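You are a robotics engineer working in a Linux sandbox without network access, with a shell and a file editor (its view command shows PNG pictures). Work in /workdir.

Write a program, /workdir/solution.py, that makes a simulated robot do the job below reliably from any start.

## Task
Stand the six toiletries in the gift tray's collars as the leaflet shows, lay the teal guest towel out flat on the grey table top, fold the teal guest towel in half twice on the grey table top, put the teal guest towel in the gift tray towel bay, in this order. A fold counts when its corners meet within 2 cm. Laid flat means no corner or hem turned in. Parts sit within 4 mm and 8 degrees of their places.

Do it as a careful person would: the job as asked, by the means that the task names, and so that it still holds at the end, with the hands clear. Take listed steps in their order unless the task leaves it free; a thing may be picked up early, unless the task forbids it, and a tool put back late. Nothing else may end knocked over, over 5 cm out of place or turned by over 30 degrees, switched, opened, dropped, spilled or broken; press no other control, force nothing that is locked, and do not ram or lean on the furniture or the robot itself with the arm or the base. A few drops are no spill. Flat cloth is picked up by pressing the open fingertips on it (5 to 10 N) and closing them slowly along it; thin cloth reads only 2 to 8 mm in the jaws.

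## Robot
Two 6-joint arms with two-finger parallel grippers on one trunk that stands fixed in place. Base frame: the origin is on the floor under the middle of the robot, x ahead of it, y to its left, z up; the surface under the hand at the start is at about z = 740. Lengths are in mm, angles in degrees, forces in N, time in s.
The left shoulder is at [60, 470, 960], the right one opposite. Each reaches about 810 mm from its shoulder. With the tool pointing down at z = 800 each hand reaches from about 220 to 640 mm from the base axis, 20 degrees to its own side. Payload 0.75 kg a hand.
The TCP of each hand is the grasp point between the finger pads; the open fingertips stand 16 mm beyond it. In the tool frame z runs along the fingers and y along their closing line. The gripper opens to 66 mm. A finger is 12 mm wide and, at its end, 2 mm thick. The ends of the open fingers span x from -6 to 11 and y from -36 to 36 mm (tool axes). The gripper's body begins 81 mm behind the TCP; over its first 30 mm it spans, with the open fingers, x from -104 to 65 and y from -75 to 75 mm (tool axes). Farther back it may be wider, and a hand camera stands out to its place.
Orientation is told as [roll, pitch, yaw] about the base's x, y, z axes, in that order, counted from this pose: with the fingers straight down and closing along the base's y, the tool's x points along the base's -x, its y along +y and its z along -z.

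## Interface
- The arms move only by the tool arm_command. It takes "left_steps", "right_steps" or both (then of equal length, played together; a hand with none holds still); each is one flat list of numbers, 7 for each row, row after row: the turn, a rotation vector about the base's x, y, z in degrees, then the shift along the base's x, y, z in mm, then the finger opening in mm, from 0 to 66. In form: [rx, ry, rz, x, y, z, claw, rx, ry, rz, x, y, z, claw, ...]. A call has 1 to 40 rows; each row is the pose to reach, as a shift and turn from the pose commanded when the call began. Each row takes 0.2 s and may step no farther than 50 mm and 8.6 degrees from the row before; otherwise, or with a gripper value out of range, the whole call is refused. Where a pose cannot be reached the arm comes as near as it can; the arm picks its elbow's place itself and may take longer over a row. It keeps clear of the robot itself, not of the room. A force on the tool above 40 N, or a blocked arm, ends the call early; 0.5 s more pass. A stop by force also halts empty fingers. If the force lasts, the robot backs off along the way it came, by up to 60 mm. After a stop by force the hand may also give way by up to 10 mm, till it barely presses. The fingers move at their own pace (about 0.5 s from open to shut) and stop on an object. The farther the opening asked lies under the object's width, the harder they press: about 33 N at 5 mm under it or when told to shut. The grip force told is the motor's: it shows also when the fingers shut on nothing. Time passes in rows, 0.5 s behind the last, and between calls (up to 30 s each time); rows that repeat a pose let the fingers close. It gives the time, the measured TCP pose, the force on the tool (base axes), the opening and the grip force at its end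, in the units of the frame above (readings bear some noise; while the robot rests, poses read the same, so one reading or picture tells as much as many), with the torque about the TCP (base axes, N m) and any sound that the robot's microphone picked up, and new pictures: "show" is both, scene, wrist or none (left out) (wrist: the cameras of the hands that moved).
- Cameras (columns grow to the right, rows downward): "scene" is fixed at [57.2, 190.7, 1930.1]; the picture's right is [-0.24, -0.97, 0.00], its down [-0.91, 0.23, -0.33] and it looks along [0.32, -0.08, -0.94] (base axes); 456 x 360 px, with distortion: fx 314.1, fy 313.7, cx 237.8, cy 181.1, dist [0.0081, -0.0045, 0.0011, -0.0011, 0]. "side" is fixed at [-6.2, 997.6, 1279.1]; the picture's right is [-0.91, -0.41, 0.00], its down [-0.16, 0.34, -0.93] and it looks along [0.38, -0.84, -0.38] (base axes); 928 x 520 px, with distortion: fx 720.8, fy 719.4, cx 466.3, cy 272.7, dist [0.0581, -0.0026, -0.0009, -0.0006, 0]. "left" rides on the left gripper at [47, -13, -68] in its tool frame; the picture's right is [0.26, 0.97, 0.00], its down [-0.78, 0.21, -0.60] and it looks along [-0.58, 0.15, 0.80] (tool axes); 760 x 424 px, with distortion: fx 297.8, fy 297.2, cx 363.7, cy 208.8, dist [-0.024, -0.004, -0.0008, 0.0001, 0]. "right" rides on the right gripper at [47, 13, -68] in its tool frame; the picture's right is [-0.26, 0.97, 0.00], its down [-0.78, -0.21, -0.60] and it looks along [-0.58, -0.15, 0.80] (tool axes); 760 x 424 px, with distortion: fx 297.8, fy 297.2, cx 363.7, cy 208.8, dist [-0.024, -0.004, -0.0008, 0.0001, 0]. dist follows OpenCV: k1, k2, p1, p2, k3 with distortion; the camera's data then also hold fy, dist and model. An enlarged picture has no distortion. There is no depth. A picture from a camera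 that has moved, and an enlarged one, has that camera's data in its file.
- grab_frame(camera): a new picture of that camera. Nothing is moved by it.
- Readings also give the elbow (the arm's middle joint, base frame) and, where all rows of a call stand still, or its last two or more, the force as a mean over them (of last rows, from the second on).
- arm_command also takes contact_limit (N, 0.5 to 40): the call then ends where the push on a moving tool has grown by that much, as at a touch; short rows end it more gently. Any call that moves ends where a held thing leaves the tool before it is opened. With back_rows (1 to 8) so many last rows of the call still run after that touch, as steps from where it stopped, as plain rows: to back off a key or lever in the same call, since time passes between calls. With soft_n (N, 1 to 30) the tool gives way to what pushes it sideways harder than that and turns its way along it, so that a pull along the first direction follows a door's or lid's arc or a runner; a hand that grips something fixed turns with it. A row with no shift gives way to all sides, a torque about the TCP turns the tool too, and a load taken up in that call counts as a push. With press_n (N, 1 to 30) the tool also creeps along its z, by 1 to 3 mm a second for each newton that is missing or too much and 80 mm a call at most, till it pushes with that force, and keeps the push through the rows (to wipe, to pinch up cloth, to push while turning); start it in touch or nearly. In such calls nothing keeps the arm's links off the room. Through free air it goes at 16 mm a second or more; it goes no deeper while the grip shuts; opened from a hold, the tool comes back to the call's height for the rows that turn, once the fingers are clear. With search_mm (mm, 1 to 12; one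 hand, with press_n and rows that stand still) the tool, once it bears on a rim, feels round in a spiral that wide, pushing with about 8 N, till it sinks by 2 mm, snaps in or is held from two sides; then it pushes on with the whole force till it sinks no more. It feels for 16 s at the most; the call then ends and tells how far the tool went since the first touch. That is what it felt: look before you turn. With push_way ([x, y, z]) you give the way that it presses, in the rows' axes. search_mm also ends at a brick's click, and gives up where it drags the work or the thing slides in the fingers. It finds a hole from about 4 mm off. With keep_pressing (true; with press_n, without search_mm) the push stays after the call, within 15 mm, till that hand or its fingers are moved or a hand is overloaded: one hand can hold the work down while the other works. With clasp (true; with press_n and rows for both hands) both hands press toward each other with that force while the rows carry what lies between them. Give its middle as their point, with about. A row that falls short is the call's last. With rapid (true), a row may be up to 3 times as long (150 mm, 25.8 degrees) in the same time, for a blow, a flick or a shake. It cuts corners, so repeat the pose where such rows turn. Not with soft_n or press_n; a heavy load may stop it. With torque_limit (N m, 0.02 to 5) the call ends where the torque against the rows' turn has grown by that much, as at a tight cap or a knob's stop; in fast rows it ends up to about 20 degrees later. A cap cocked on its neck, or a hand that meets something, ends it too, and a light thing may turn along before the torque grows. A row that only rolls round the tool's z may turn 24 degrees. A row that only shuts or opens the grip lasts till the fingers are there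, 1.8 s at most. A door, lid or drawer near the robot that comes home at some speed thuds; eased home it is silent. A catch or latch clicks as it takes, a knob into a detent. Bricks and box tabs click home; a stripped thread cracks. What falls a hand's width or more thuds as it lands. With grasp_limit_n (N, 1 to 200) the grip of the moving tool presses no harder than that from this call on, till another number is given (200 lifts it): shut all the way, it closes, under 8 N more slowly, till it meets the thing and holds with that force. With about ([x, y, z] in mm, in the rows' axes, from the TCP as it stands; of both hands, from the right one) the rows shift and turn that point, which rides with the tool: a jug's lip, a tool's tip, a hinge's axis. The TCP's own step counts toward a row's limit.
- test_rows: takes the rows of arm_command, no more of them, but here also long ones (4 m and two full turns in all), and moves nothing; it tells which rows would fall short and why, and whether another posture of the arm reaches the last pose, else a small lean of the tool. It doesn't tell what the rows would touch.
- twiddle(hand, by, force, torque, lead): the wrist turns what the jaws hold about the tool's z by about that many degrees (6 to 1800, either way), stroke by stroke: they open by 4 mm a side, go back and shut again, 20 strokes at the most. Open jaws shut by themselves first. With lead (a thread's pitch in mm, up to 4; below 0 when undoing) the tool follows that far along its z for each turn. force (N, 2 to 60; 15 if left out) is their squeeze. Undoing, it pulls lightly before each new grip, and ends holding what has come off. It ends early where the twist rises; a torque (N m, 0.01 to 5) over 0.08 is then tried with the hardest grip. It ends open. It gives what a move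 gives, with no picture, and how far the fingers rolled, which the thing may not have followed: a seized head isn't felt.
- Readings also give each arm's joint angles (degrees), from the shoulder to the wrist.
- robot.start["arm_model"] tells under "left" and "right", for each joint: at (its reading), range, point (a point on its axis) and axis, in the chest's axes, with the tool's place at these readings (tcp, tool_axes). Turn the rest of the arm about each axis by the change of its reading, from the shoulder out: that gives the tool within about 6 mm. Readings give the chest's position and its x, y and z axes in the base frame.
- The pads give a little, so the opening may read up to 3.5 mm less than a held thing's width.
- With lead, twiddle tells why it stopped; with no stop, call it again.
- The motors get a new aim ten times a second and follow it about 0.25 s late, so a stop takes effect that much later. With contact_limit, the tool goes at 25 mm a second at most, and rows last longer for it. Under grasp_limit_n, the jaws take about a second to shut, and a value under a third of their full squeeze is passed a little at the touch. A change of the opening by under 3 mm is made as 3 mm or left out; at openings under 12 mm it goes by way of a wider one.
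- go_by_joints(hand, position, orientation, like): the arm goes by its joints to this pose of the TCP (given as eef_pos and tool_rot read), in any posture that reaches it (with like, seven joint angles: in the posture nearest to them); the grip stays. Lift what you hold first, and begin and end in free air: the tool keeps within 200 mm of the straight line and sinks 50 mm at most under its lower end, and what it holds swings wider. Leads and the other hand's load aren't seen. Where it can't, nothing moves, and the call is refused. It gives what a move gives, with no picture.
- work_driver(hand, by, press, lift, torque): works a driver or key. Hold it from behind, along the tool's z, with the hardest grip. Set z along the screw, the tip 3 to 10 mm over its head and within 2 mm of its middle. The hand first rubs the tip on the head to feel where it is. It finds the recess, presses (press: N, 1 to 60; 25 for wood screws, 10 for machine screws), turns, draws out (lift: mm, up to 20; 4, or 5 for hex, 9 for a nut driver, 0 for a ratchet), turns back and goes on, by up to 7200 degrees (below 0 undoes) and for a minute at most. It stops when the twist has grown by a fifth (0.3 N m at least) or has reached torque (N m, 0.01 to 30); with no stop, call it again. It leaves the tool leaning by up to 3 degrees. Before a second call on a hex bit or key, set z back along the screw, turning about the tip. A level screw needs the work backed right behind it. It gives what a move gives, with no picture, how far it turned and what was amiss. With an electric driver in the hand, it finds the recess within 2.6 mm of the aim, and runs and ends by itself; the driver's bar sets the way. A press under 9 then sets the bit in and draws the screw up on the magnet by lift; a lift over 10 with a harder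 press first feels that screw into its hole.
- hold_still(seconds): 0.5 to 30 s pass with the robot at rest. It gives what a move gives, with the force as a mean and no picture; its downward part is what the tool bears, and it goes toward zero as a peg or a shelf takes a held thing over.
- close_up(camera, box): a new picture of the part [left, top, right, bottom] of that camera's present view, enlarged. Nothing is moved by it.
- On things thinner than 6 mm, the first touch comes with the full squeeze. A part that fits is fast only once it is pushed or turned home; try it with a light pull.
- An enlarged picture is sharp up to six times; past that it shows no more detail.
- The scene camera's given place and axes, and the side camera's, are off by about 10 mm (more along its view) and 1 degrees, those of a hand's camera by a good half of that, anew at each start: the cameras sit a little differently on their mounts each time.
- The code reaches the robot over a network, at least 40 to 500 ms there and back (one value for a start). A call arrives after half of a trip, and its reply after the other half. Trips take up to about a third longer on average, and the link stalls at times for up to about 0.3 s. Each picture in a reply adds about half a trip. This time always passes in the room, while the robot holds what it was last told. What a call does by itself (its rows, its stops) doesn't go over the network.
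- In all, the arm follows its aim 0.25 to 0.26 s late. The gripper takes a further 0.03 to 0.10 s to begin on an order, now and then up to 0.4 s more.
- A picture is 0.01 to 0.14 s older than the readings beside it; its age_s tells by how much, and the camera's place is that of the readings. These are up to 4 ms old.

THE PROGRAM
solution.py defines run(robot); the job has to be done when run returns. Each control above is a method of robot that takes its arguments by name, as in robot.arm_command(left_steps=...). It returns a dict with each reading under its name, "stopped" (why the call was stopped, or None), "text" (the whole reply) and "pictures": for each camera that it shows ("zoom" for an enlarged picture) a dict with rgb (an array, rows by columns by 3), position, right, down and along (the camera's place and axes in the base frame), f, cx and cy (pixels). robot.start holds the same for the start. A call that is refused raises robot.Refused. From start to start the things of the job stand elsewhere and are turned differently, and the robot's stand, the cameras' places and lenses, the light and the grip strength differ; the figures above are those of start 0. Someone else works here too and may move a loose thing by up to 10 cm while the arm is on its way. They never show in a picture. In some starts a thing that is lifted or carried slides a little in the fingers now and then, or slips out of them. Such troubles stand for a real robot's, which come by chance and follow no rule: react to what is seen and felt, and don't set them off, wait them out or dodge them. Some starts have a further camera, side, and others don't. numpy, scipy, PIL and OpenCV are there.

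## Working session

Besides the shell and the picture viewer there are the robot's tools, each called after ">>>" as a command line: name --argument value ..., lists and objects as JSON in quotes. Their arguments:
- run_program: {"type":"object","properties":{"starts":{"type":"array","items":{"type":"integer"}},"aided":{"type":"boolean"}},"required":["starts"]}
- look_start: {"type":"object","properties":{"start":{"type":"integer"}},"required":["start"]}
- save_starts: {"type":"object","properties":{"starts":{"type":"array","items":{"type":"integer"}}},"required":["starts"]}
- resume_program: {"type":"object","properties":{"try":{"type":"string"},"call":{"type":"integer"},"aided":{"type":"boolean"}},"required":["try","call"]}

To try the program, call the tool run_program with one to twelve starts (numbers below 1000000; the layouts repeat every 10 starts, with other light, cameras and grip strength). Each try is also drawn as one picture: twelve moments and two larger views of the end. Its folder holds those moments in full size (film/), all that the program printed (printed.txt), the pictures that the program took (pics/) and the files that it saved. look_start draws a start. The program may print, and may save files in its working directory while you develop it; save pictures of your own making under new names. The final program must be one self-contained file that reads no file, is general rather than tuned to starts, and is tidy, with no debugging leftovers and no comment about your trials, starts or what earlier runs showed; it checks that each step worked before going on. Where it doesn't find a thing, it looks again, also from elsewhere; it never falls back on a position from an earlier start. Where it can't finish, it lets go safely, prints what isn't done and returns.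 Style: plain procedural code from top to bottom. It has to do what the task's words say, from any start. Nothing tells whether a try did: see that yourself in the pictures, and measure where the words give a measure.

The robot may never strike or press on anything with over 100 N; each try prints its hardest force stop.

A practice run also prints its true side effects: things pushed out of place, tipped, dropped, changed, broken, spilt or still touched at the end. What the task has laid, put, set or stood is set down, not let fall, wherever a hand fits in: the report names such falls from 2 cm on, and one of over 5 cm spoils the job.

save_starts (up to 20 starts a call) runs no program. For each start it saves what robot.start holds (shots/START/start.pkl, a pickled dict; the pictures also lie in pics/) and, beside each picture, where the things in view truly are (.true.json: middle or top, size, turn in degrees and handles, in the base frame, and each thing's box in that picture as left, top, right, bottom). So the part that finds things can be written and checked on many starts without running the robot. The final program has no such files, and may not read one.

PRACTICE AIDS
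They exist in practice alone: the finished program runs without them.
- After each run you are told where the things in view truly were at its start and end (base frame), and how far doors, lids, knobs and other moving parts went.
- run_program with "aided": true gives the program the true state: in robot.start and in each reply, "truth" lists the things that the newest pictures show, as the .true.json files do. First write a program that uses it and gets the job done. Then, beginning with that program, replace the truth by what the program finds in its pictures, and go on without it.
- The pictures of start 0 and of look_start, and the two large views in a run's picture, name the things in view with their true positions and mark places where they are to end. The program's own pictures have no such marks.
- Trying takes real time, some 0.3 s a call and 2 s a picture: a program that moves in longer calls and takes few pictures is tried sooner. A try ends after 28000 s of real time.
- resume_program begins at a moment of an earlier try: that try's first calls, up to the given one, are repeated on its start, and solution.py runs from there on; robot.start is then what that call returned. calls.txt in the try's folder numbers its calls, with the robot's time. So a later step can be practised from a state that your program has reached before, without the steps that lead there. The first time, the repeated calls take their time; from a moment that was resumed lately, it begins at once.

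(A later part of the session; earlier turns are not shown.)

```bash
cd /workdir && cat src/j_flat.py && cat src/a_motion.py
```

```text
# ---------------------------------------------------------------- laying the towel flat

def hang(hand):
    """Lift the towel by the spot that the hand holds until it hangs free before the other hand's camera;
    gives how far it reaches down."""
    here, other = hand_pose(hand)[0], OTHER[hand]
    top = np.array([S["place"][1] + 100, 60 - 60 * SIDE[hand], TABLE + 480])
    S["arm"][other]["claw"] = 66.0
    travel(other, (at(top - 330 * SIDE[hand] * Y, TABLE + 210), attitude(90 * SIDE[hand], 15)), pace=42)
    sweep({hand: [at(here, max(here[2], TABLE + 130)), at((here + top) / 2, TABLE + 440), top]}, pace=26, rest=5)
    view, S["towel"] = look(other), at(top, TABLE)
    depths = np.arange(230.0, 476, 3)
    plane = hand_pose(hand)[0] + block(np.arange(-110, 111, 3), (0,), -depths).reshape(-1, len(depths), 3)
    widths = (sample(tint(view["rgb"], TEAL, 2.0), project(view, plane)) > 0.035).sum(0)
    return depths[widths > 1].max(initial=230)


def lay_tail(hand, reach):
    """Lower the hanging towel to the hand's side, so that its lowest corner trails on the table."""
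    top, aside = hand_pose(hand)[0], SIDE[hand] * Y
    sweep({hand: [at(top, TABLE + reach + 25), at(top + 120 * aside, TABLE + reach - 30),
                  at(top + 250 * aside, TABLE + max(reach - 150, 110))]}, pace=24)


def take_tail(hand):
    """Pinch the tip of the tail that lies before the hand; tells whether it was caught."""
    cloth = towel_map([look(hand)], TABLE + PLY / 2, 2.0)
    tips = vertices(outline_of(cloth, MAP_LOW, 2.0), 165) if cloth.sum() > 500 else []
    for tip in sorted(tips, key=lambda tip: tip["angle"] / 4 - SIDE[hand] * tip["point"][1])[:1]:
        for _, pose in pinches(hand, tip, 18)[:1]:
            return bool(pinch({hand: pose}, {hand: tip}))
    return False


def spread_diagonal(hand):
    """Pass the towel from hand to hand, each taking the corner that hangs lowest, until they hold two
    opposite corners; then spread it, doubled along that diagonal."""
    for turn_number in range(6):
        reach = hang(hand)
        if not has_cloth(hand):
            return
        lay_tail(hand, reach)
        if not has_cloth(hand) or not take_tail(OTHER[hand]):
            continue
        if reach < 405 - 10 * turn_number:
            lift_abreast(min(reach - 50, 250), 400)
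        elif spread_out(min(reach - 45, 390), True):
            return
        hand = OTHER[hand] if has_cloth(OTHER[hand]) else hand
    put_down(hand)


def put_down(hand):
    """Lower what the hand holds of the towel to the table, and let go."""
    y, near = S["place"]
    S["towel"] = np.array([near + 130, y - 50, TABLE])
    sweep({hand: [at(S["towel"], max(hand_pose(hand)[0][2], TABLE + 150)), S["towel"] + 45 * Z]}, pace=20)
    release({hand: np.zeros(3)})


def take_anywhere(loop):
    """Pinch the towel at the sharpest vertex that a hand can reach, or farther in where it may lie in plies."""
    inset = 42 if len(hems_of(loop)) > 2 and area_of(loop) < 0.6 else S["dice"].uniform(20, 30)
    options = [(cost + vertex["angle"] / 15 + S["dice"].uniform(0, 2), hand, vertex, pose)
               for vertex in vertices(loop, 165) for hand in HANDS for cost, pose in pinches(hand, vertex, inset)[:1]]
    for _, hand, vertex, pose in sorted(options, key=lambda option: option[0])[:1]:
        pinch({hand: pose}, {hand: vertex})


def upper_hem(views, loop):
    """Where the towel lies doubled along a diagonal, a pair of spots on the long hem of the upper ply. That hem
    shows as a dark line from one end of the diagonal across the lower ply."""
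    gaps = np.linalg.norm(loop[:, None] - loop, axis=2)
    tips, polygon = loop[list(np.unravel_index(gaps.argmax(), gaps.shape))], loop[:, :2].astype(np.float32)
    if gaps.max() < 400:
        return []
    ways, lines = np.arange(60.0, 356, 5), []
    for end, far_end in (tips, tips[::-1]):
        side = np.sign(np.cross(far_end - end, loop.mean(0) - end)[2])
        for angle, offset, _ in block(np.arange(28, 58), np.arange(-21, 40, 3), (0,)):
            along = heading(bearing(far_end - end) + side * angle)
            inward = -side * np.cross(Z, along)
            lines.append((at(end + offset * inward, TABLE + 1.5 * PLY), along, inward))
    starts, alongs, inwards = (np.array(part)[:, None] for part in zip(*lines))
    points = starts + alongs * ways[:, None]
    depth = np.array([cv2.pointPolygonTest(polygon, (x, y), True) for x, y in points[:, ::4, :2].reshape(-1, 2)])
    depth = np.repeat(depth.reshape(len(lines), -1), 4, axis=1)[:, :len(ways)]
    dark = np.clip(shade(views, points, inwards) - 0.08, 0, 0.12) * np.where(depth > 14, 1, 0.3 * (depth > -8))
    best = dark.sum(1).argmax()
    start, along, inward = lines[best]
    last = ways[dark[best] > 0].max(initial=0)
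    spots = []
    for way in (max(55, ways[(dark[best] > 0) & (depth[best] > -8)].min(initial=0) - 10), last - 25):
        point = at(start + way * along, TABLE)
        spot = spot_on(loop, point, inward, 36)
        spots.append(moved(spot, point - spot["point"], inward))
    return [(0, *spots)] if length(spots[0]["point"] - spots[1]["point"]) > 170 else []


def hem_pairs(loop, hem):
    """Pairs of spots near the ends of a hem, with how much less good they are than its corners."""
    first, last = (end["point"] for end in hem["ends"])
    return [(a + b, spot_on(loop, first + (29 + 24 * a) * hem["along"], hem["inward"]),
             spot_on(loop, last - (29 + 24 * b) * hem["along"], hem["inward"]))
            for a in range(3) for b in range(3) if hem["length"] - 24 * (a + b) > 255]


def long_hems(loop):
    """Pairs of spots on the long hems; the hem that was held last is the likeliest to be turned in."""
    return [(cost + abs(TOWEL[1] - hem["length"]) / 15 + hem["bulge"] / 8 + 2 * (abs(hem["middle"][0] - S["laid"]) < 80)
             + 3 * abs(hem["along"][0]) + S["dice"].uniform(0, 1.5), a, b)
            for hem in hems_of(loop) for cost, a, b in hem_pairs(loop, hem) if np.ptp(loop @ hem["along"]) > TOWEL[1] - 28]


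def spread_hem(poses, spots):
    """Pinch a hem with both hands, anew where one has caught a second ply, and spread the towel by it."""
    if not pinch(poses, spots):
        return False
    for _ in range(2):
        thick = [hand for hand in HANDS if opening(hand) > 6.2]
        if thick:
            goals = {hand: (at(hand_pose(hand)[0] + 7 * heading(S["dice"].uniform(0, 360)), TABLE + 1.5 * PLY), hand_pose(hand)[1])
                     for hand in thick}
            release({hand: 0 * X for hand in thick}, height=15)
            come_down(goals, 30.0, 2, 7)
            if not gather({hand: 0 * X for hand in thick}, 7):
                return False
    span = hand_pose("left")[0] - hand_pose("right")[0]
    spread_out(length(span), np.cross(span, spots["left"]["inward"])[2] > 0)
    return True


def midway(loop, hem):
    """The spot in the middle of a hem, known by that hem and both its corners."""
    point = (hem["ends"][0]["point"] + hem["ends"][1]["point"]) / 2
    spot = spot_on(loop, point, hem["inward"], int(hem["length"] / 4) + 20)
    return moved(spot, ((point - spot["point"]) @ hem["along"]) * hem["along"], hem["inward"])


def side_hold(loop, hems):
    """The poses in which the hands can pinch the middles of the left and the right hem; None if there are none."""
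    found = two_pinches(dict(left=midway(loop, hems[3]), right=midway(loop, hems[1])), 18, ALONG)
    return found and found[1]


def lies_flat(loop, hems):
    """Whether these four hems are those of the whole towel, lying as the folds need it."""
    y, near = S["place"]
    corners = np.array([hem["ends"][0]["point"] for hem in hems])
    return (all(abs(hem["length"] - size) < 16 and hem["bulge"] < 12 for hem, size in zip(hems, TOWEL[::-1] * 2))
            and hems[0]["inward"][0] > 0.97 and corners[:, 0].min() > near - 22 and abs(corners[:, 1].mean() - y) < 45
            and side_hold(loop, hems))


def lay_flat(least):
    """Spread the towel, at least that often, until it lies flat; gives its outline and its hems."""
    passes, doubled = 0, False
    for attempt in range(40):
        views, loop = survey_towel()
        hems = oblong(loop)
        if attempt >= least and hems and lies_flat(loop, hems):
            return loop, hems
        pairs = long_hems(loop) if area_of(loop) > 0.68 else upper_hem(views, loop) if doubled else []
        hold = passes < 5 and best_pair(pairs, 18)
        passes = passes + 1 if hold else 0
        if not hold:
            take_anywhere(loop)
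        elif spread_hem(*hold):
            doubled = False
        for hand in [hand for hand in HANDS if has_cloth(hand)][:1]:
            spread_diagonal(hand)
            passes, doubled = 0, True
    raise GiveUp("the towel does not come to lie flat")
"""Pack the gift tray: six toiletries into their collars, then the towel spread, folded and laid in.

Lengths are in mm and angles in degrees, in the base frame. A pose is a pair (point, axes).
A hand's pose is that of the point midway between its fingertips.
"""
import cv2
import numpy as np
from scipy.optimize import least_squares
from scipy.spatial import ConvexHull

HANDS = ("left", "right")
SIDE = {"left": 1, "right": -1}
OTHER = {"left": "right", "right": "left"}
TABLE = 740.0
X, Y, Z = np.eye(3)
S = {}  # all that is measured during the job


class GiveUp(Exception):
    """A step that did not work, however it was tried."""


# ---------------------------------------------------------------- geometry

def turn(vector):
    return cv2.Rodrigues(np.radians(np.asarray(vector, float)))[0]


def turn_of(axes):
    return np.degrees(cv2.Rodrigues(axes)[0].ravel())


def length(v):
    return float(np.linalg.norm(v))


def unit(v):
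    return v / (np.linalg.norm(v, axis=-1, keepdims=True) + 1e-9)


def wrap(angle, period=360):
    return (angle + period / 2) % period - period / 2


def bearing(v):
    return float(np.degrees(np.arctan2(v[1], v[0])))


def heading(yaw):
    return turn(Z * yaw)[:, 0]


def at(point, z):
    return np.array([point[0], point[1], z], float)


def chain(a, b):
    """The pose b, given in the frame a, in the frame that a is given in."""
    return a[0] + a[1] @ b[0], a[1] @ b[1]


def inverse(pose):
    return -pose[1].T @ pose[0], pose[1].T


def placed(pose, points):
    return pose[0] + points @ pose[1].T


def nudged(pose, step):
    """The pose turned about its own point by step[:3] and shifted by step[3:]."""
    return pose[0] + step[3:], turn(step[:3]) @ pose[1]


def step_between(a, b):
    return np.r_[turn_of(b[1] @ a[1].T), b[0] - a[0]]


def attitude(yaw, tilt=0.0, roll=0.0):
    """Tool axes of a hand that faces yaw, its fingers leaning forward from straight down by tilt."""
    return turn(Z * yaw) @ turn(-Y * tilt) @ turn(X * roll) @ np.diag([-1.0, 1.0, -1.0])


# ---------------------------------------------------------------- the arms

TIP = 16.0  # from the TCP to the fingertips
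PAD_MIDDLE = 2.0 * X  # the pads lie a little beside the tool's axis
FOREARM_TO_TOOL = np.array([[0.0, 0, 1], [0, 1, 0], [-1, 0, 0]])
JOINT_LOW = np.array([-170, -88, -76, -170, 15, -170])
JOINT_HIGH = np.array([170, 78, 75, 170, 123, 170])
FRICTION_LAG = np.array([0.27, 0.56, 0.49, 0.15, 0.14, 0.32])  # how far a moving joint trails its aim


def set_up_arms(robot):
    S.update(robot=robot, reply=robot.start, arm={}, held={})
    chest = np.array(robot.start["chest position"])
    for hand in HANDS:
        model = robot.start["arm_model"][hand]
        shoulder, elbow, wrist = (np.array(model["point"][i]) for i in (1, 3, 5))
        S["arm"][hand] = dict(
            shoulder=chest + shoulder,
            links=(length(elbow - shoulder), length(wrist - elbow), length(model["tcp"] - wrist) + TIP),
            offsets=np.zeros(6), lag=np.zeros(6), claw=66.0)


def forward(hand, q):
    """The hand's pose at these joint angles."""
    arm = S["arm"][hand]
    upper, fore, tool = arm["links"]
    waist = turn(Z * q[0])
    forearm = waist @ turn(Y * (q[1] + q[2]))
    axes = forearm @ turn(X * q[3]) @ turn(Y * q[4]) @ turn(X * q[5]) @ FOREARM_TO_TOOL
    elbow = arm["shoulder"] + upper * (waist @ turn(Y * q[1]))[:, 2]
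    return elbow + fore * forearm[:, 0] + tool * axes[:, 2], axes


def joints(hand, pose):
    """The joint angles that give the pose, or that come nearest to it."""
    arm = S["arm"][hand]
    upper, fore, tool = arm["links"]
    wrist = pose[0] - tool * pose[1][:, 2] - arm["shoulder"]
    span = length(wrist)
    at_shoulder = np.degrees(np.arccos(np.clip((upper**2 + span**2 - fore**2) / (2 * upper * span), -1, 1)))
    at_elbow = np.degrees(np.arccos(np.clip((upper**2 + fore**2 - span**2) / (2 * upper * fore), -1, 1)))
    q = [bearing(wrist), bearing([wrist[2], length(wrist[:2])]) - at_shoulder, 90 - at_elbow]
    m = (turn(Z * q[0]) @ turn(Y * (q[1] + q[2]))).T @ pose[1] @ FOREARM_TO_TOOL.T
    bend = np.degrees(np.arccos(np.clip(m[0, 0], -1, 1)))
    return np.array(q + [bearing([-m[2, 0], m[1, 0]]), bend, bearing([m[0, 2], m[0, 1]])])


def true_pose(hand, q):
    """Where the hand really is when its joints read q."""
    point, axes = forward(hand, q + S["arm"][hand]["offsets"])
    return point + axes @ PAD_MIDDLE, axes


def read_joints(hand, pose):
    """What the joints read when the hand really is at the pose."""
    return joints(hand, (pose[0] - pose[1] @ PAD_MIDDLE, pose[1])) - S["arm"][hand]["offsets"]


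def slack(hand, pose):
    """How far the joints are from their nearest limit at the pose; negative if it is out of reach."""
    q = read_joints(hand, pose)
    return float(min((q - JOINT_LOW).min(), (JOINT_HIGH - q).min()))


def joints_now(hand):
    roll, pitch, yaw = S["reply"][hand + "_tool_rot"]
    axes = attitude(yaw, -pitch, roll)
    return joints(hand, (np.array(S["reply"][hand + "_eef_pos"]) + TIP * axes[:, 2], axes))


def hand_pose(hand):
    return true_pose(hand, joints_now(hand))


def opening(hand):
    return S["reply"][hand + "_opening"]


def force(hand):
    return np.array(S["reply"][hand + "_ft_force"])


def command(**arguments):
    S["reply"] = S["robot"].arm_command(**arguments)
    return S["reply"]["stopped"]


def tcp_step(hand, q_from, q_to):
    """The turn and shift of a row that takes the joints from one reading to another."""
    (a, a_axes), (b, b_axes) = forward(hand, q_from), forward(hand, q_to)
    return step_between((a - TIP * a_axes[:, 2], a_axes), (b - TIP * b_axes[:, 2], b_axes))


def within_reach(hand, pose):
    """The pose, drawn toward the shoulder if the arm is too short for it."""
    upper, fore, tool = S["arm"][hand]["links"]
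    wrist = pose[0] - tool * pose[1][:, 2] - S["arm"][hand]["shoulder"]
    return pose[0] - unit(wrist) * max(0, length(wrist) - 0.989 * (upper + fore)), pose[1]


def joint_track(hand, poses, counts):
    """Joint readings along straight lines through the poses, and each joint's lag on the way."""
    q, lag, start = joints_now(hand), S["arm"][hand]["lag"], hand_pose(hand)
    track = []
    for pose, count in zip(poses, counts):
        step = step_between(start, pose)
        for i in range(1, count + 1):
            q_next = read_joints(hand, within_reach(hand, nudged(start, step * i / count)))
            moving = np.abs(q_next - q) > 0.04
            lag = np.where(moving, np.sign(q_next - q) * FRICTION_LAG, lag)
            q = np.where(moving, q_next, q)
            track.append((q_next, lag))
        start = pose
    return track


def eased(tracks, aims):
    """The tracks, with further rows wherever one would step farther than a row may."""
    result = {hand: [] for hand in tracks}
    for i in range(len(next(iter(tracks.values())))):
        steps = [tcp_step(hand, aims[hand], sum(track[i])) for hand, track in tracks.items()]
        parts = 1 + int(max(max(length(step[:3]) / 8.2, length(step[3:]) / 48) for step in steps))
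        for hand, track in tracks.items():
            q, lag = track[i]
            result[hand] += [(aim - lag, lag) for aim in np.linspace(aims[hand], q + lag, parts + 1)[1:]]
        aims = {hand: sum(track[i]) for hand, track in tracks.items()}
    return result


def move(paths, pace=32.0, rest=0, widen=0.0, **options):
    """Take each hand through its list of poses, all in step, at pace mm a row, leading the aim by the joints'
    friction, while the fingers part by widen mm a row. Returns why the move was stopped, or None."""
    spans = []
    for hand, poses in paths.items():
        steps = [step_between(a, b) for a, b in zip([hand_pose(hand)] + poses, poses)]
        spans.append([max(length(s[3:]) / pace, length(s[:3]) / min(6.0, 2 + pace / 5)) for s in steps])
    counts = np.maximum(np.ceil(np.max(spans, axis=0)), 1).astype(int)
    tracks = {hand: joint_track(hand, poses, counts) for hand, poses in paths.items()}
    aims = {hand: joints_now(hand) + S["arm"][hand]["lag"] for hand in paths}
    tracks = eased({hand: track + track[-1:] * rest for hand, track in tracks.items()}, aims)
    for first in range(0, len(next(iter(tracks.values()))), 40):
        rows, before = {}, {hand: joints_now(hand) for hand in paths}
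        for hand, track in tracks.items():
            rows[hand + "_steps"] = []
            for q, lag in track[first:first + 40]:
                S["arm"][hand]["claw"] = np.clip(S["arm"][hand]["claw"] + widen, 0, 66)
                rows[hand + "_steps"] += [float(v) for v in (*tcp_step(hand, aims[hand], q + lag), S["arm"][hand]["claw"])]
        stopped = command(**rows, **options)
        for hand, track in tracks.items():
            q, lag = track[first:first + 40][-1]
            aims[hand] = q + lag
            short = np.clip(q + lag - joints_now(hand), -FRICTION_LAG, FRICTION_LAG)
            far = np.abs(joints_now(hand) - before[hand]) > 0.15
            S["arm"][hand]["lag"] = np.zeros(6) if stopped else np.where(far, lag, short)
        if stopped:
            return stopped
    return None


def go(hand, *poses, **options):
    return move({hand: list(poses)}, **options)


def settle(goals, within=1.5, tries=4):
    """Correct the hands until they rest that near their goals; height counts for less."""
    for _ in range(tries):
        off = {hand: [goal] for hand, goal in goals.items()
               if length((step_between(hand_pose(hand), goal) * [1, 1, 1, 1, 1, 0.4])) > within}
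        if not off or move(off, pace=10):
            return


def shifted(hand, shift):
    point, axes = hand_pose(hand)
    return point + shift, axes


def set_claws(openings, rows=2, **options):
    """Take the fingers to these openings, evenly over that many rows."""
    steps = {}
    for hand, width in openings.items():
        widths = [*np.linspace(min(66, max(0, opening(hand))), width, rows)[1:], width]
        steps[hand + "_steps"] = [float(v) for w in widths for v in (0, 0, 0, 0, 0, 0, w)]
        S["arm"][hand]["claw"] = float(width)
    return command(**steps, **options)
```

```bash
cd /workdir && cat src/d_things.py && cat exp/f1.py exp/ab.py mk.py
```

```text
# ---------------------------------------------------------------- the leaflet

DRAWINGS = np.array([[-151, 214], [-50, 208], [50, 208], [151, 210], [-155, 109], [-68, 108], [27, 108],
                     [-101, 40], [102, 42]])  # the middles of the trays drawn on the page


def on_page(spots):
    """Points of the leaflet, from how far right of its middle and how far up its page they lie."""
    spots = np.asarray(spots, float)
    return np.stack([0.451 * spots[..., 1], -spots[..., 0], 0.892 * spots[..., 1]], axis=-1)


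def leaflet_points():
    page = on_page(block(np.linspace(-210, 210, 22), np.linspace(0, 297, 16), (0,)))
    prop = page[np.abs(page[:, 1]) > 200] * [-0.44, 1, 1] + 193 * X
    return placed(S["leaflet"], np.r_[page, prop]) if S["leaflet"] else np.empty((0, 3))


def search_leaflet(views):
    """The pose of the leaflet's foot, found by the pattern of its drawings; None if no view shows it."""
    spots = block(np.arange(-195, 196, 15), np.arange(10, 280, 15), (0,))[:, :2]
    drawn = (np.linalg.norm((spots[:, None] - DRAWINGS) / [36, 26], axis=2) < 1).any(1)
    points, pattern = on_page(spots), np.where(drawn, 1 / drawn.sum(), -1.5 / (~drawn).sum())
    inks = [np.where(behind_fingers(view) | hull_mask(view, tray_points(8)), np.float32(0),
                     np.clip(tint(view["rgb"], WOOD + 5, 1.0) * 25 - 0.5, 0, 1)) for view in views]
    best, top = np.array([680.0, 0, 0]), 0.0
    for steps, counts, every in (((20, 20, 8), (12, 22, 5), 3), ((5, 5, 2), (5, 5, 4), 1)):
        trials = best + block(*(step * np.arange(-count, count + 1) for step, count in zip(steps, counts)))
        scores = np.zeros(len(trials))
        for yaw in np.unique(trials[:, 2]):
            these = trials[:, 2] == yaw
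            world = (trials[these] * [1, 1, 0] + TABLE * Z)[:, None] + points[::every] @ turn(Z * yaw).T
            for view, ink in zip(views, inks):
                scores[these] += every * np.nan_to_num(sample(ink, project(view, world))) @ pattern[::every]
        best, top = trials[scores.argmax()], scores.max()
    return level_pose(best) if top > 0.2 else None


# ---------------------------------------------------------------- the toiletries

def lathed(*profile):
    return np.concatenate([ring(radius, z, 36) for radius, z in profile])


BOTTLE = dict(size=(28, 28, 86), body=lathed((13.6, 0), (14.3, 1), (14.3, 63.7), (9.8, 69.5)), label=(18, 60),
              cap=lathed((9.8, 69.5), (9.8, 84), (7.8, 86)), pale=1, grip=44)
ITEMS = {  # in its own frame each stands on the origin; pale tells a white cap from a black one
    "shower gel": dict(BOTTLE, hue=132),
    "bath foam": dict(BOTTLE, hue=215),
    "soap": dict(size=(52, 24, 70), body=block((-26.2, 26.2), (-12.2, 12.2), (0, 70)), cap=None, hue=357, grip=42),
    "body butter": dict(size=(42, 42, 41), body=lathed((19.3, 0), (21.1, 1.8), (21.1, 28)), label=(0, 0),
                        cap=lathed((21.2, 28), (21.2, 40.4), (20.6, 41)), pale=1, hue=267, grip=29, faint=True),
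    "lip balm": dict(size=(18, 18, 66), body=lathed((7.7, 0), (9.3, 1.7), (9.3, 44.2)), label=(0, 0),
                     cap=lathed((9.1, 44.2), (9.1, 65), (8.1, 66)), pale=1, hue=43, grip=44),
    "bath oil": dict(size=(22, 22, 64), body=lathed((9.5, 0), (11.3, 1.8), (11.3, 45.7), (8.4, 50.8)), label=(10, 43),
                     cap=lathed((8.4, 50.8), (8.4, 63.5), (7.9, 64)), pale=-1, hue=16, grip=30)}


def item_points(name):
    item = ITEMS[name]
    return item["body"] if item["cap"] is None else np.r_[item["body"], item["cap"]]


def colour_of(view, name, narrow):
    return tint(view["rgb"], ITEMS[name]["hue"], narrow) * (1.8 if "faint" in ITEMS[name] else 1)


def middle_of(name, pose):
    return placed(pose, Z * ITEMS[name]["size"][2] / 2)


def inside(view, points, corners, margin):
    """Which points the picture shows more than margin mm inside the outline of the corners."""
    hull = cv2.convexHull(project(view, corners).astype(np.float32))
    depths = [cv2.pointPolygonTest(hull, (float(u), float(v)), True) for u, v in project(view, points)]
    return np.array(depths) > margin * scale_at(view, points)


def item_edges(view, name, colour, light, pose):
    """The edges of the coloured body, but for where a label may be, and those of the cap."""
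    item = ITEMS[name]
    body = silhouette(view, pose, item["body"], 1.5)
    tinted = np.minimum(colour, 0.06) + 0.2 * colour
    if item["cap"] is None:
        return [(tinted, 0.018, *body)]
    cap = silhouette(view, pose, item["cap"], 1.5)
    bare = ~inside(view, placed(pose, body[0]), placed(pose, item["cap"]), -0.7)
    bare &= (body[0][:, 2] <= item["label"][0]) | (body[0][:, 2] >= item["label"][1])
    framed = inside(view, placed(pose, cap[0]), placed(pose, item["body"]), 0.8)
    free = ~inside(view, placed(pose, cap[0]), placed(pose, item["body"]), -1.0)
    return [(tinted, 0.018, *(part[bare] for part in body)), (-colour, 0.03, *(part[framed] for part in cap)),
            (item["pale"] * light, 0.08, *(part[free] for part in cap))]


def fit_item(view, name, guess, doubt, spread, hidden=False):
    """The item's pose as this view has it, and the share of its outline that bears that out."""
    blind = np.where(behind_fingers(view) | hidden, np.nan, 0).astype(np.float32)
    colour, light = colour_of(view, name, 2.0) + blind, brightness(view["rgb"]) + blind
    reaches = [r for r in (12, 8, 5, 3, 2, 1.5, 1) if r <= doubt]
    return fit_edges(view, guess, lambda pose: item_edges(view, name, colour, light, pose), reaches, spread)[:2]


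def glimpses(view, name):
    """Patches of the item's colour and about its size on the table: (place, pixels), the likeliest first."""
    item = ITEMS[name]
    colour = colour_of(view, name, 2.5)
    if item["hue"] < 60:
        colour[grown(hull_mask(view, tray_points(4)), 2) & (colour < 0.22)] = 0
    if S["leaflet"]:
        colour[hull_mask(view, placed(S["leaflet"], on_page(block((-220, 220), (-8, 305), (0,)))))] = 0
    mask = (colour > 0.04) & ~behind_fingers(view) & (view["rgb"].max(-1) > 40)
    scale = scale_at(view, on_level(view, view["size"] / 2, TABLE))
    count, labels = cv2.connectedComponents(grown(mask, min(25, 7 * scale)).astype(np.uint8))
    found = []
    for label in range(1, count):
        pixels = np.argwhere(mask & (labels == label))[:, ::-1]
        if len(pixels) < 8:
            continue
        middle, radius = cv2.minEnclosingCircle(pixels.astype(np.float32))
        place = on_level(view, middle, TABLE + item["body"][:, 2].max() / 2)
        scale = scale_at(view, place)
        mass = np.minimum(colour[pixels[:, 1], pixels[:, 0]], 0.15).sum() / scale**2
        away = min(length((place - S["arm"][hand]["shoulder"])[:2]) for hand in HANDS)
        ruled_out = any(other == name and length((place - spot)[:2]) < 25 for other, spot in S["ruled out"])
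        whole = pixels.min() > 1 and (view["size"] - pixels).min() > 2 and 2 * radius / scale < 1.35 * length(item["size"])
        if place[0] > 100 and abs(place[1]) < 680 and away < 770 and mass > 4 and whole:
            found.append((mass * (0.1 if away > 700 or ruled_out else 1), at(place, TABLE), pixels))
    return [entry[1:] for entry in sorted(found, key=lambda entry: -entry[0])]


def resting_poses(name, place):
    """The ways in which the item can stand or lie with its middle over the place."""
    size = np.array(ITEMS[name]["size"], float)
    faces = [np.eye(3), turn(Y * 90)] + [turn(X * 90)] * (name == "soap") + [turn(X * 180)] * (name == "body butter")
    for face in faces:
        spins = range(0, 180, 20) if name == "soap" else range(0, 360, 24) if abs(face[2, 2]) < 0.5 else (0,)
        for yaw in spins:
            axes = turn(Z * yaw) @ face
            yield place + Z * (np.abs(face[2]) @ size / 2) - axes[:, 2] * size[2] / 2, axes


def recognise(view, name, place, pixels):
    """The pose that best explains a patch of the item's colour, and how well it does, from 0 to 1."""
    item = ITEMS[name]
    patch = np.zeros(view["size"][::-1], np.uint8)
    cv2.fillConvexPoly(patch, cv2.convexHull(pixels.astype(np.int32)), 1)
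    open_view, middle = ~behind_fingers(view), np.argwhere(patch).mean(0)[::-1]
    trials = []
    for pose in resting_poses(name, place):
        height = placed(pose, item["body"].mean(0))[2]
        for _ in range(2):
            shape = hull_mask(view, placed(pose, item["body"])) & open_view
            if shape.any():
                moves = on_level(view, [middle, np.argwhere(shape).mean(0)[::-1]], height)
                pose = pose[0] + moves[0] - moves[1], pose[1]
        shape = hull_mask(view, placed(pose, item["body"])) & open_view
        trials.append(((shape & (patch > 0)).sum() / (shape | (patch > 0)).sum() + 0.1 * standing(pose), pose))
    poses = [pose for _, pose in sorted(trials, key=lambda trial: -trial[0])]
    fits = [fit_item(view, name, pose, 12, [0.5, 0.5, 10, 8, 8, 0.5] if standing(pose) else [1, 1, 10, 8, 8, 3])
            for pose in [pose for pose in poses if standing(pose)][:2] + [pose for pose in poses if not standing(pose)][:3]]
    return max(fits, key=lambda fit: fit[1] + 0.1 * standing(fit[0]))


def band_down(view, pose):
    """The soap's pose with its foot at the end where the carton's sides have their dark band."""
    contrast = 0.0
    for normal, depth, across in ((X, 26, 8 * Y), (-X, 26, 8 * Y), (Y, 12, 22 * X), (-Y, 12, 22 * X)):
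        spots = normal * depth + np.linspace(-across, across, 9) + np.array([4 * Z, 66 * Z])[:, None]
        light = brightness(view["rgb"]) + np.where(behind_fingers(view), np.nan, 0).astype(np.float32)
        foot, head = sample(light, project(view, placed(pose, spots)))
        in_sight = unit(view["pose"][0] - middle_of("soap", pose)) @ pose[1] @ normal
        contrast += max(in_sight - 0.3, 0) * np.median(np.nan_to_num(head - foot))
    return chain(pose, (70 * Z, turn(X * 180))) if contrast < -0.08 else pose


def markings(view, scale):
    """The fine detail of a picture of that many pixels to the mm, whatever the light."""
    image = np.log(view["rgb"] + 15).astype(np.float32)
    detail = np.tanh(8 * (cv2.GaussianBlur(image, (0, 0), 0.5 * scale) - cv2.GaussianBlur(image, (0, 0), 1.2 * scale)))
    detail[grown(behind_fingers(view), 1.5 * scale)] = np.nan
    return detail


def face_of(view, name, pose):
    """The best marked points on the side of the item that the view shows, and how they look."""
    parts = [part for part in (ITEMS[name]["cap"], ITEMS[name]["body"]) if part is not None]
    scale, eye = float(scale_at(view, middle_of(name, pose))), placed(inverse(pose), view["pose"][0])
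    masks = [hull_mask(view, placed(pose, part)) for part in parts]
    free, dice, points = ~grown(~np.any(masks, axis=0), 2.5 * scale), np.random.default_rng(0), []
    for part, mask in zip(parts, masks):
        hull = ConvexHull(part)
        facets = part[hull.simplices]
        areas = np.linalg.norm(np.cross(facets[:, 1] - facets[:, 0], facets[:, 2] - facets[:, 0]), axis=1)
        drawn = dice.choice(len(facets), int(areas.sum() / 3), p=areas / areas.sum())
        spots = np.einsum("ij,ijk->ik", dice.dirichlet((1, 1, 1), len(drawn)), facets[drawn])
        u, v = np.clip(np.round(project(view, placed(pose, spots))).astype(int), 0, view["size"] - 1).T
        points.append(spots[(np.sum(unit(eye - spots) * hull.equations[drawn, :3], 1) > 0.1) & free[v, u]])
        free &= ~mask
    points = np.concatenate(points + [np.zeros((1, 3))])
    looks = np.nan_to_num(sample(markings(view, scale), project(view, placed(pose, points))[None])[0])
    best = np.argsort(-np.abs(looks).sum(1))[:500]
    return points[best], looks[best]


def track_face(view, name, guess, face, hand_at):
    """The pose of a held item that may have slid or turned between the pads, and how well its face matches."""
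    points, looks = face
    image = markings(view, float(scale_at(view, middle_of(name, guess))))
    pivot, across = hand_at[0] - 6 * hand_at[1][:, 2], hand_at[1][:, 1]

    def slid(angle, aside, up):
        axes = turn(across * angle)
        return pivot + axes @ (guess[0] - pivot) + aside * np.cross(across, Z) + up * Z, axes @ guess[1]

    best = np.zeros(3)
    for steps, counts in (((2, 1, 1), (10, 5, 24)), ((0.5, 0.25, 0.25), (5, 6, 6))):
        trials = best + block(*(step * np.arange(-count, count + 1) for step, count in zip(steps, counts)))
        now = np.nan_to_num(sample(image, project(view, np.array([placed(slid(*trial), points) for trial in trials]))))
        match = (now * looks).sum((1, 2)) / np.sqrt(np.square(now).sum((1, 2)) * np.square(looks).sum() + 1e-9)
        index = (match - np.minimum(np.linalg.norm(trials * [0.03, 0.04, 0.004], axis=1), 0.25)).argmax()
        best = trials[index]
    return slid(*best), match[index]


def standing(pose):
    return pose[1][2, 2] > 0.95


# ---------------------------------------------------------------- the towel, seen from above

TEAL = 172
MAP_LOW, MAP_HIGH = np.array([80.0, -700]), np.array([860.0, 640])


def towel_map(views, z, cell):
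    """Which cells of the level z show the towel in all the views that see them."""
    layers = []
    for view in views:
        teal = tint(view["rgb"], TEAL, 2.0)
        blind = behind_fingers(view) if view["name"] in HANDS else (view["rgb"].max(-1) < 75) & (teal < 0.03)
        layers.append(from_above(view, np.where(blind, np.nan, teal), MAP_LOW, MAP_HIGH, z, cell))
    cloth = np.nan_to_num(np.fmin.reduce(layers)) > 0.035
    count, labels, stats, _ = cv2.connectedComponentsWithStats(cloth.astype(np.uint8))
    return labels == 1 + stats[1:, cv2.CC_STAT_AREA].argmax() if count > 1 else cloth
import re
LIMIT=4200
class Late(Exception): pass
def elapsed(): return time.time()-S['robot'].t0
def CC(): return tc(False)[S['order']]
def spread():
    C=tc(False)[:,:2]; return round(float(np.linalg.norm(C[:,None]-C,axis=2).max()),1)
def plies(tag):
    C=CC(); o=S.get('ABCD',[0,1,2,3]); log('RES'+tag,'spread',spread(),'ABCD',(C[o]-at(C.mean(0),TABLE)).round().astype(int).tolist(),C.mean(0)[:2].round().tolist(),[(h[0],hand_pose(h)[0].round().tolist(),opening(h)) for h in HANDS if hand_pose(h)[0][2]<TABLE+230])
def wrapf(name,after=None,before=None):
    G=globals(); f=G[name]
    def w(*a,**k):
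        if before: before(*a,**k)
        r=f(*a,**k)
        if after: after(r,*a,**k)
        return r
    G[name]=w
def caller(n=0):
    f=sys._getframe(1)
    while f.f_code.co_name in('w','together_','gathered'): f=f.f_back
    return f.f_code.co_name
PICS=[False]
def pict(tag,hand):
    if PICS[0]:
        p=hand_pose(hand)[0]; tc(); c=true("towel")["centre"]; side(tag,((c[0]-110,c[0]+110),(c[1]-120,c[1]+120),(TABLE,p[2]+20)))
    else: tc()
def spy_all():
    spy_cloth()
    def late(*a,**k):
        if elapsed()>LIMIT and S['towel steps']==0: raise Late()
    wrapf('survey_towel',before=late); wrapf('pick',before=late)
    def rig(r):
        log('tray',S['tray'][0],tpose('tray'))
        for h in HANDS: log(h,S['arm'][h]['offsets'],S['camera'][h]['error'])
    wrapf('learn_the_rig',rig); wrapf('read_leaflet',lambda r:log('COLLAR',S['collar'],S['robot'].n))
    wrapf('pack',before=lambda n:(log('=====',n),mark()))
    wrapf('check_collars',lambda r,names:log('CHECK',names,[n in S['packed'] for n in names]))
    wrapf('find_table_edges',lambda r:log('EDGES',S['near edge'],S['left edge'],'tray',S['tray'][0],tpose('tray')))
    def flat(r,**k):
        C=tc(False); order=S['order']=[np.linalg.norm(C-h['ends'][0]['point'],axis=1).argmin() for h in r[1]]
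        log('RES0',S['robot'].n,round(elapsed()),true('towel').get('lies_open'),C[order].round().astype(int).tolist()); dump()
    wrapf('lay_flat',flat,lambda **k:log('===== flatten',k))
    for n in ('fold_once','fold_again','put_in','lies_in_bay','take_crease','scoop'): wrapf(n,lambda r,*a,n=n:log('RESULT',n,r,S['robot'].n,round(elapsed())))
    def folded(r,loop,folds):
        ex=np.sort(cv2.minAreaRect(loop[:,:2].astype(np.float32))[1])-[146,351/folds]; C=CC()[:,:2]; KEEP[-1].update(tag='F%d'%folds,order=S['order'])
        log('FOLDED',folds,r,ex,round(area_of(loop)*2*folds,2),bool(oblong(loop)))
        if folds==1:
            z=CC()[:,2]; S['ABCD']=[2,1,0,3] if z[2]+z[3]>z[0]+z[1] else [1,2,3,0]
            log('RES1 far-near',C[3]-C[0],C[2]-C[1],'z',CC()[:,2].round())
        else: plies('2')
        dump()
    wrapf('lies_folded',folded)
    wrapf('drape',before=lambda t,paths:log('   plan',t[0],bearing(t[1][:,0]),[[round(np.degrees(np.arcsin(abs(q[1][2,1])))) for q in p[5:]] for p in paths.values()]))
    def gathered(r,s,p):
        who=caller(2); log('   GATHER',who,p,r,[(h[0],opening(h)) for h in s])
        if who=='take_crease':
            C=CC(); log('   pinch-mid',[(h[0],(hand_pose(h)[0]-(C[S['ABCD'][::3]].mean(0) if len(s)==1 else C[[0,3] if h=='left' else [1,2]].mean(0)))[:2]) for h in s])
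        if who=='scoop': pict('scooped','right'); plies('scooped')
    wrapf('gather',gathered); wrapf('come_down',before=lambda g,*a:S.update(aim=dict(g)))
    wrapf('touch_cloth',lambda r,g,sp,gape,n:n==4 and (pict('down','right'),plies('down')))
    wrapf('gather',before=lambda s,p:p==8 and S.get('towel steps')==3 and (pict('rolled','right'),plies('rolled')))
    def leaving(hands,ahead):
        if len(hands)==1: pict('laid',list(hands)[0]); plies('laid')
    wrapf('leave_crease',before=leaving)
    def bay(r):
        plies('3'); tt=true('tray'); log('BAY',r,placed(inverse(S['tray']),CC()).round().tolist(),placed(inverse(S['tray']),np.array(true('towel')['centre'])),S['tray'][0],tpose('tray')); mark()
    wrapf('lies_in_bay',bay)
    G=globals(); tg=together
    def together_(*st,**k):
        if caller(2)=='drape' and len(st[0])==1 and len(st)>5:
            tc(); plies('hang')
            if PICS[0]==2:
                for a,b in ((0,2),(2,4),(4,6)): tg(*st[a:b],**k); pict('s%d'%b,'left'); plies('s%d'%b)
                st=st[6:]
        if caller(2)=='put_in':
            ys=np.array([placed(inverse(S['tray']),q['right'][0])[1] for q in st]); k0=0
            for y in (260,120,10):
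                k1=int((ys>y).sum()); tg(*st[k0:k1],**k); k0=k1; pict('y%d'%y,'right'); plies('y%d'%y)
            st=st[k0:]
        tg(*st,**k)
    G['together']=together_
real_run=run
def run(robot):
    robot=Proxy(robot); spy_all()
    try: real_run(robot)
    except Late: log('LATE')
    except Exception: log(traceback.format_exc()); print('failed')
    log('END',robot.n,round(elapsed())); dump(); save_state('state.pkl')

run_=run
def run(robot):
    import os
    os.makedirs('/tmp/ab73',exist_ok=True); i=0
    while True:
        try: os.mkdir('/tmp/ab73/%d'%i); break
        except FileExistsError: i+=1
    G=globals(); G['TOWARD_HEMS']=(10.,20.)[i%2]; G['SCOOP_ASIDE']=(0.,20.,10.)[i//4%3]
    if i//2%2: G['RAMP']=[(150,90),(20,90),(-40,45)]
    log('VARIANT',i,TOWARD_HEMS,SCOOP_ASIDE,RAMP); run_(robot)
import sys,glob
src=''.join(open(f).read() for f in sorted(glob.glob('/workdir/src/[a-z]_*.py')))
if len(sys.argv)>1: src+=open('/workdir/exp/dev_tail.py').read()+''.join(open(f).read() for f in sys.argv[1:] if f!='-')
compile(src,'solution.py','exec'); open('/workdir/solution.py','w').write(src); print(len(src.splitlines()),'lines')
```

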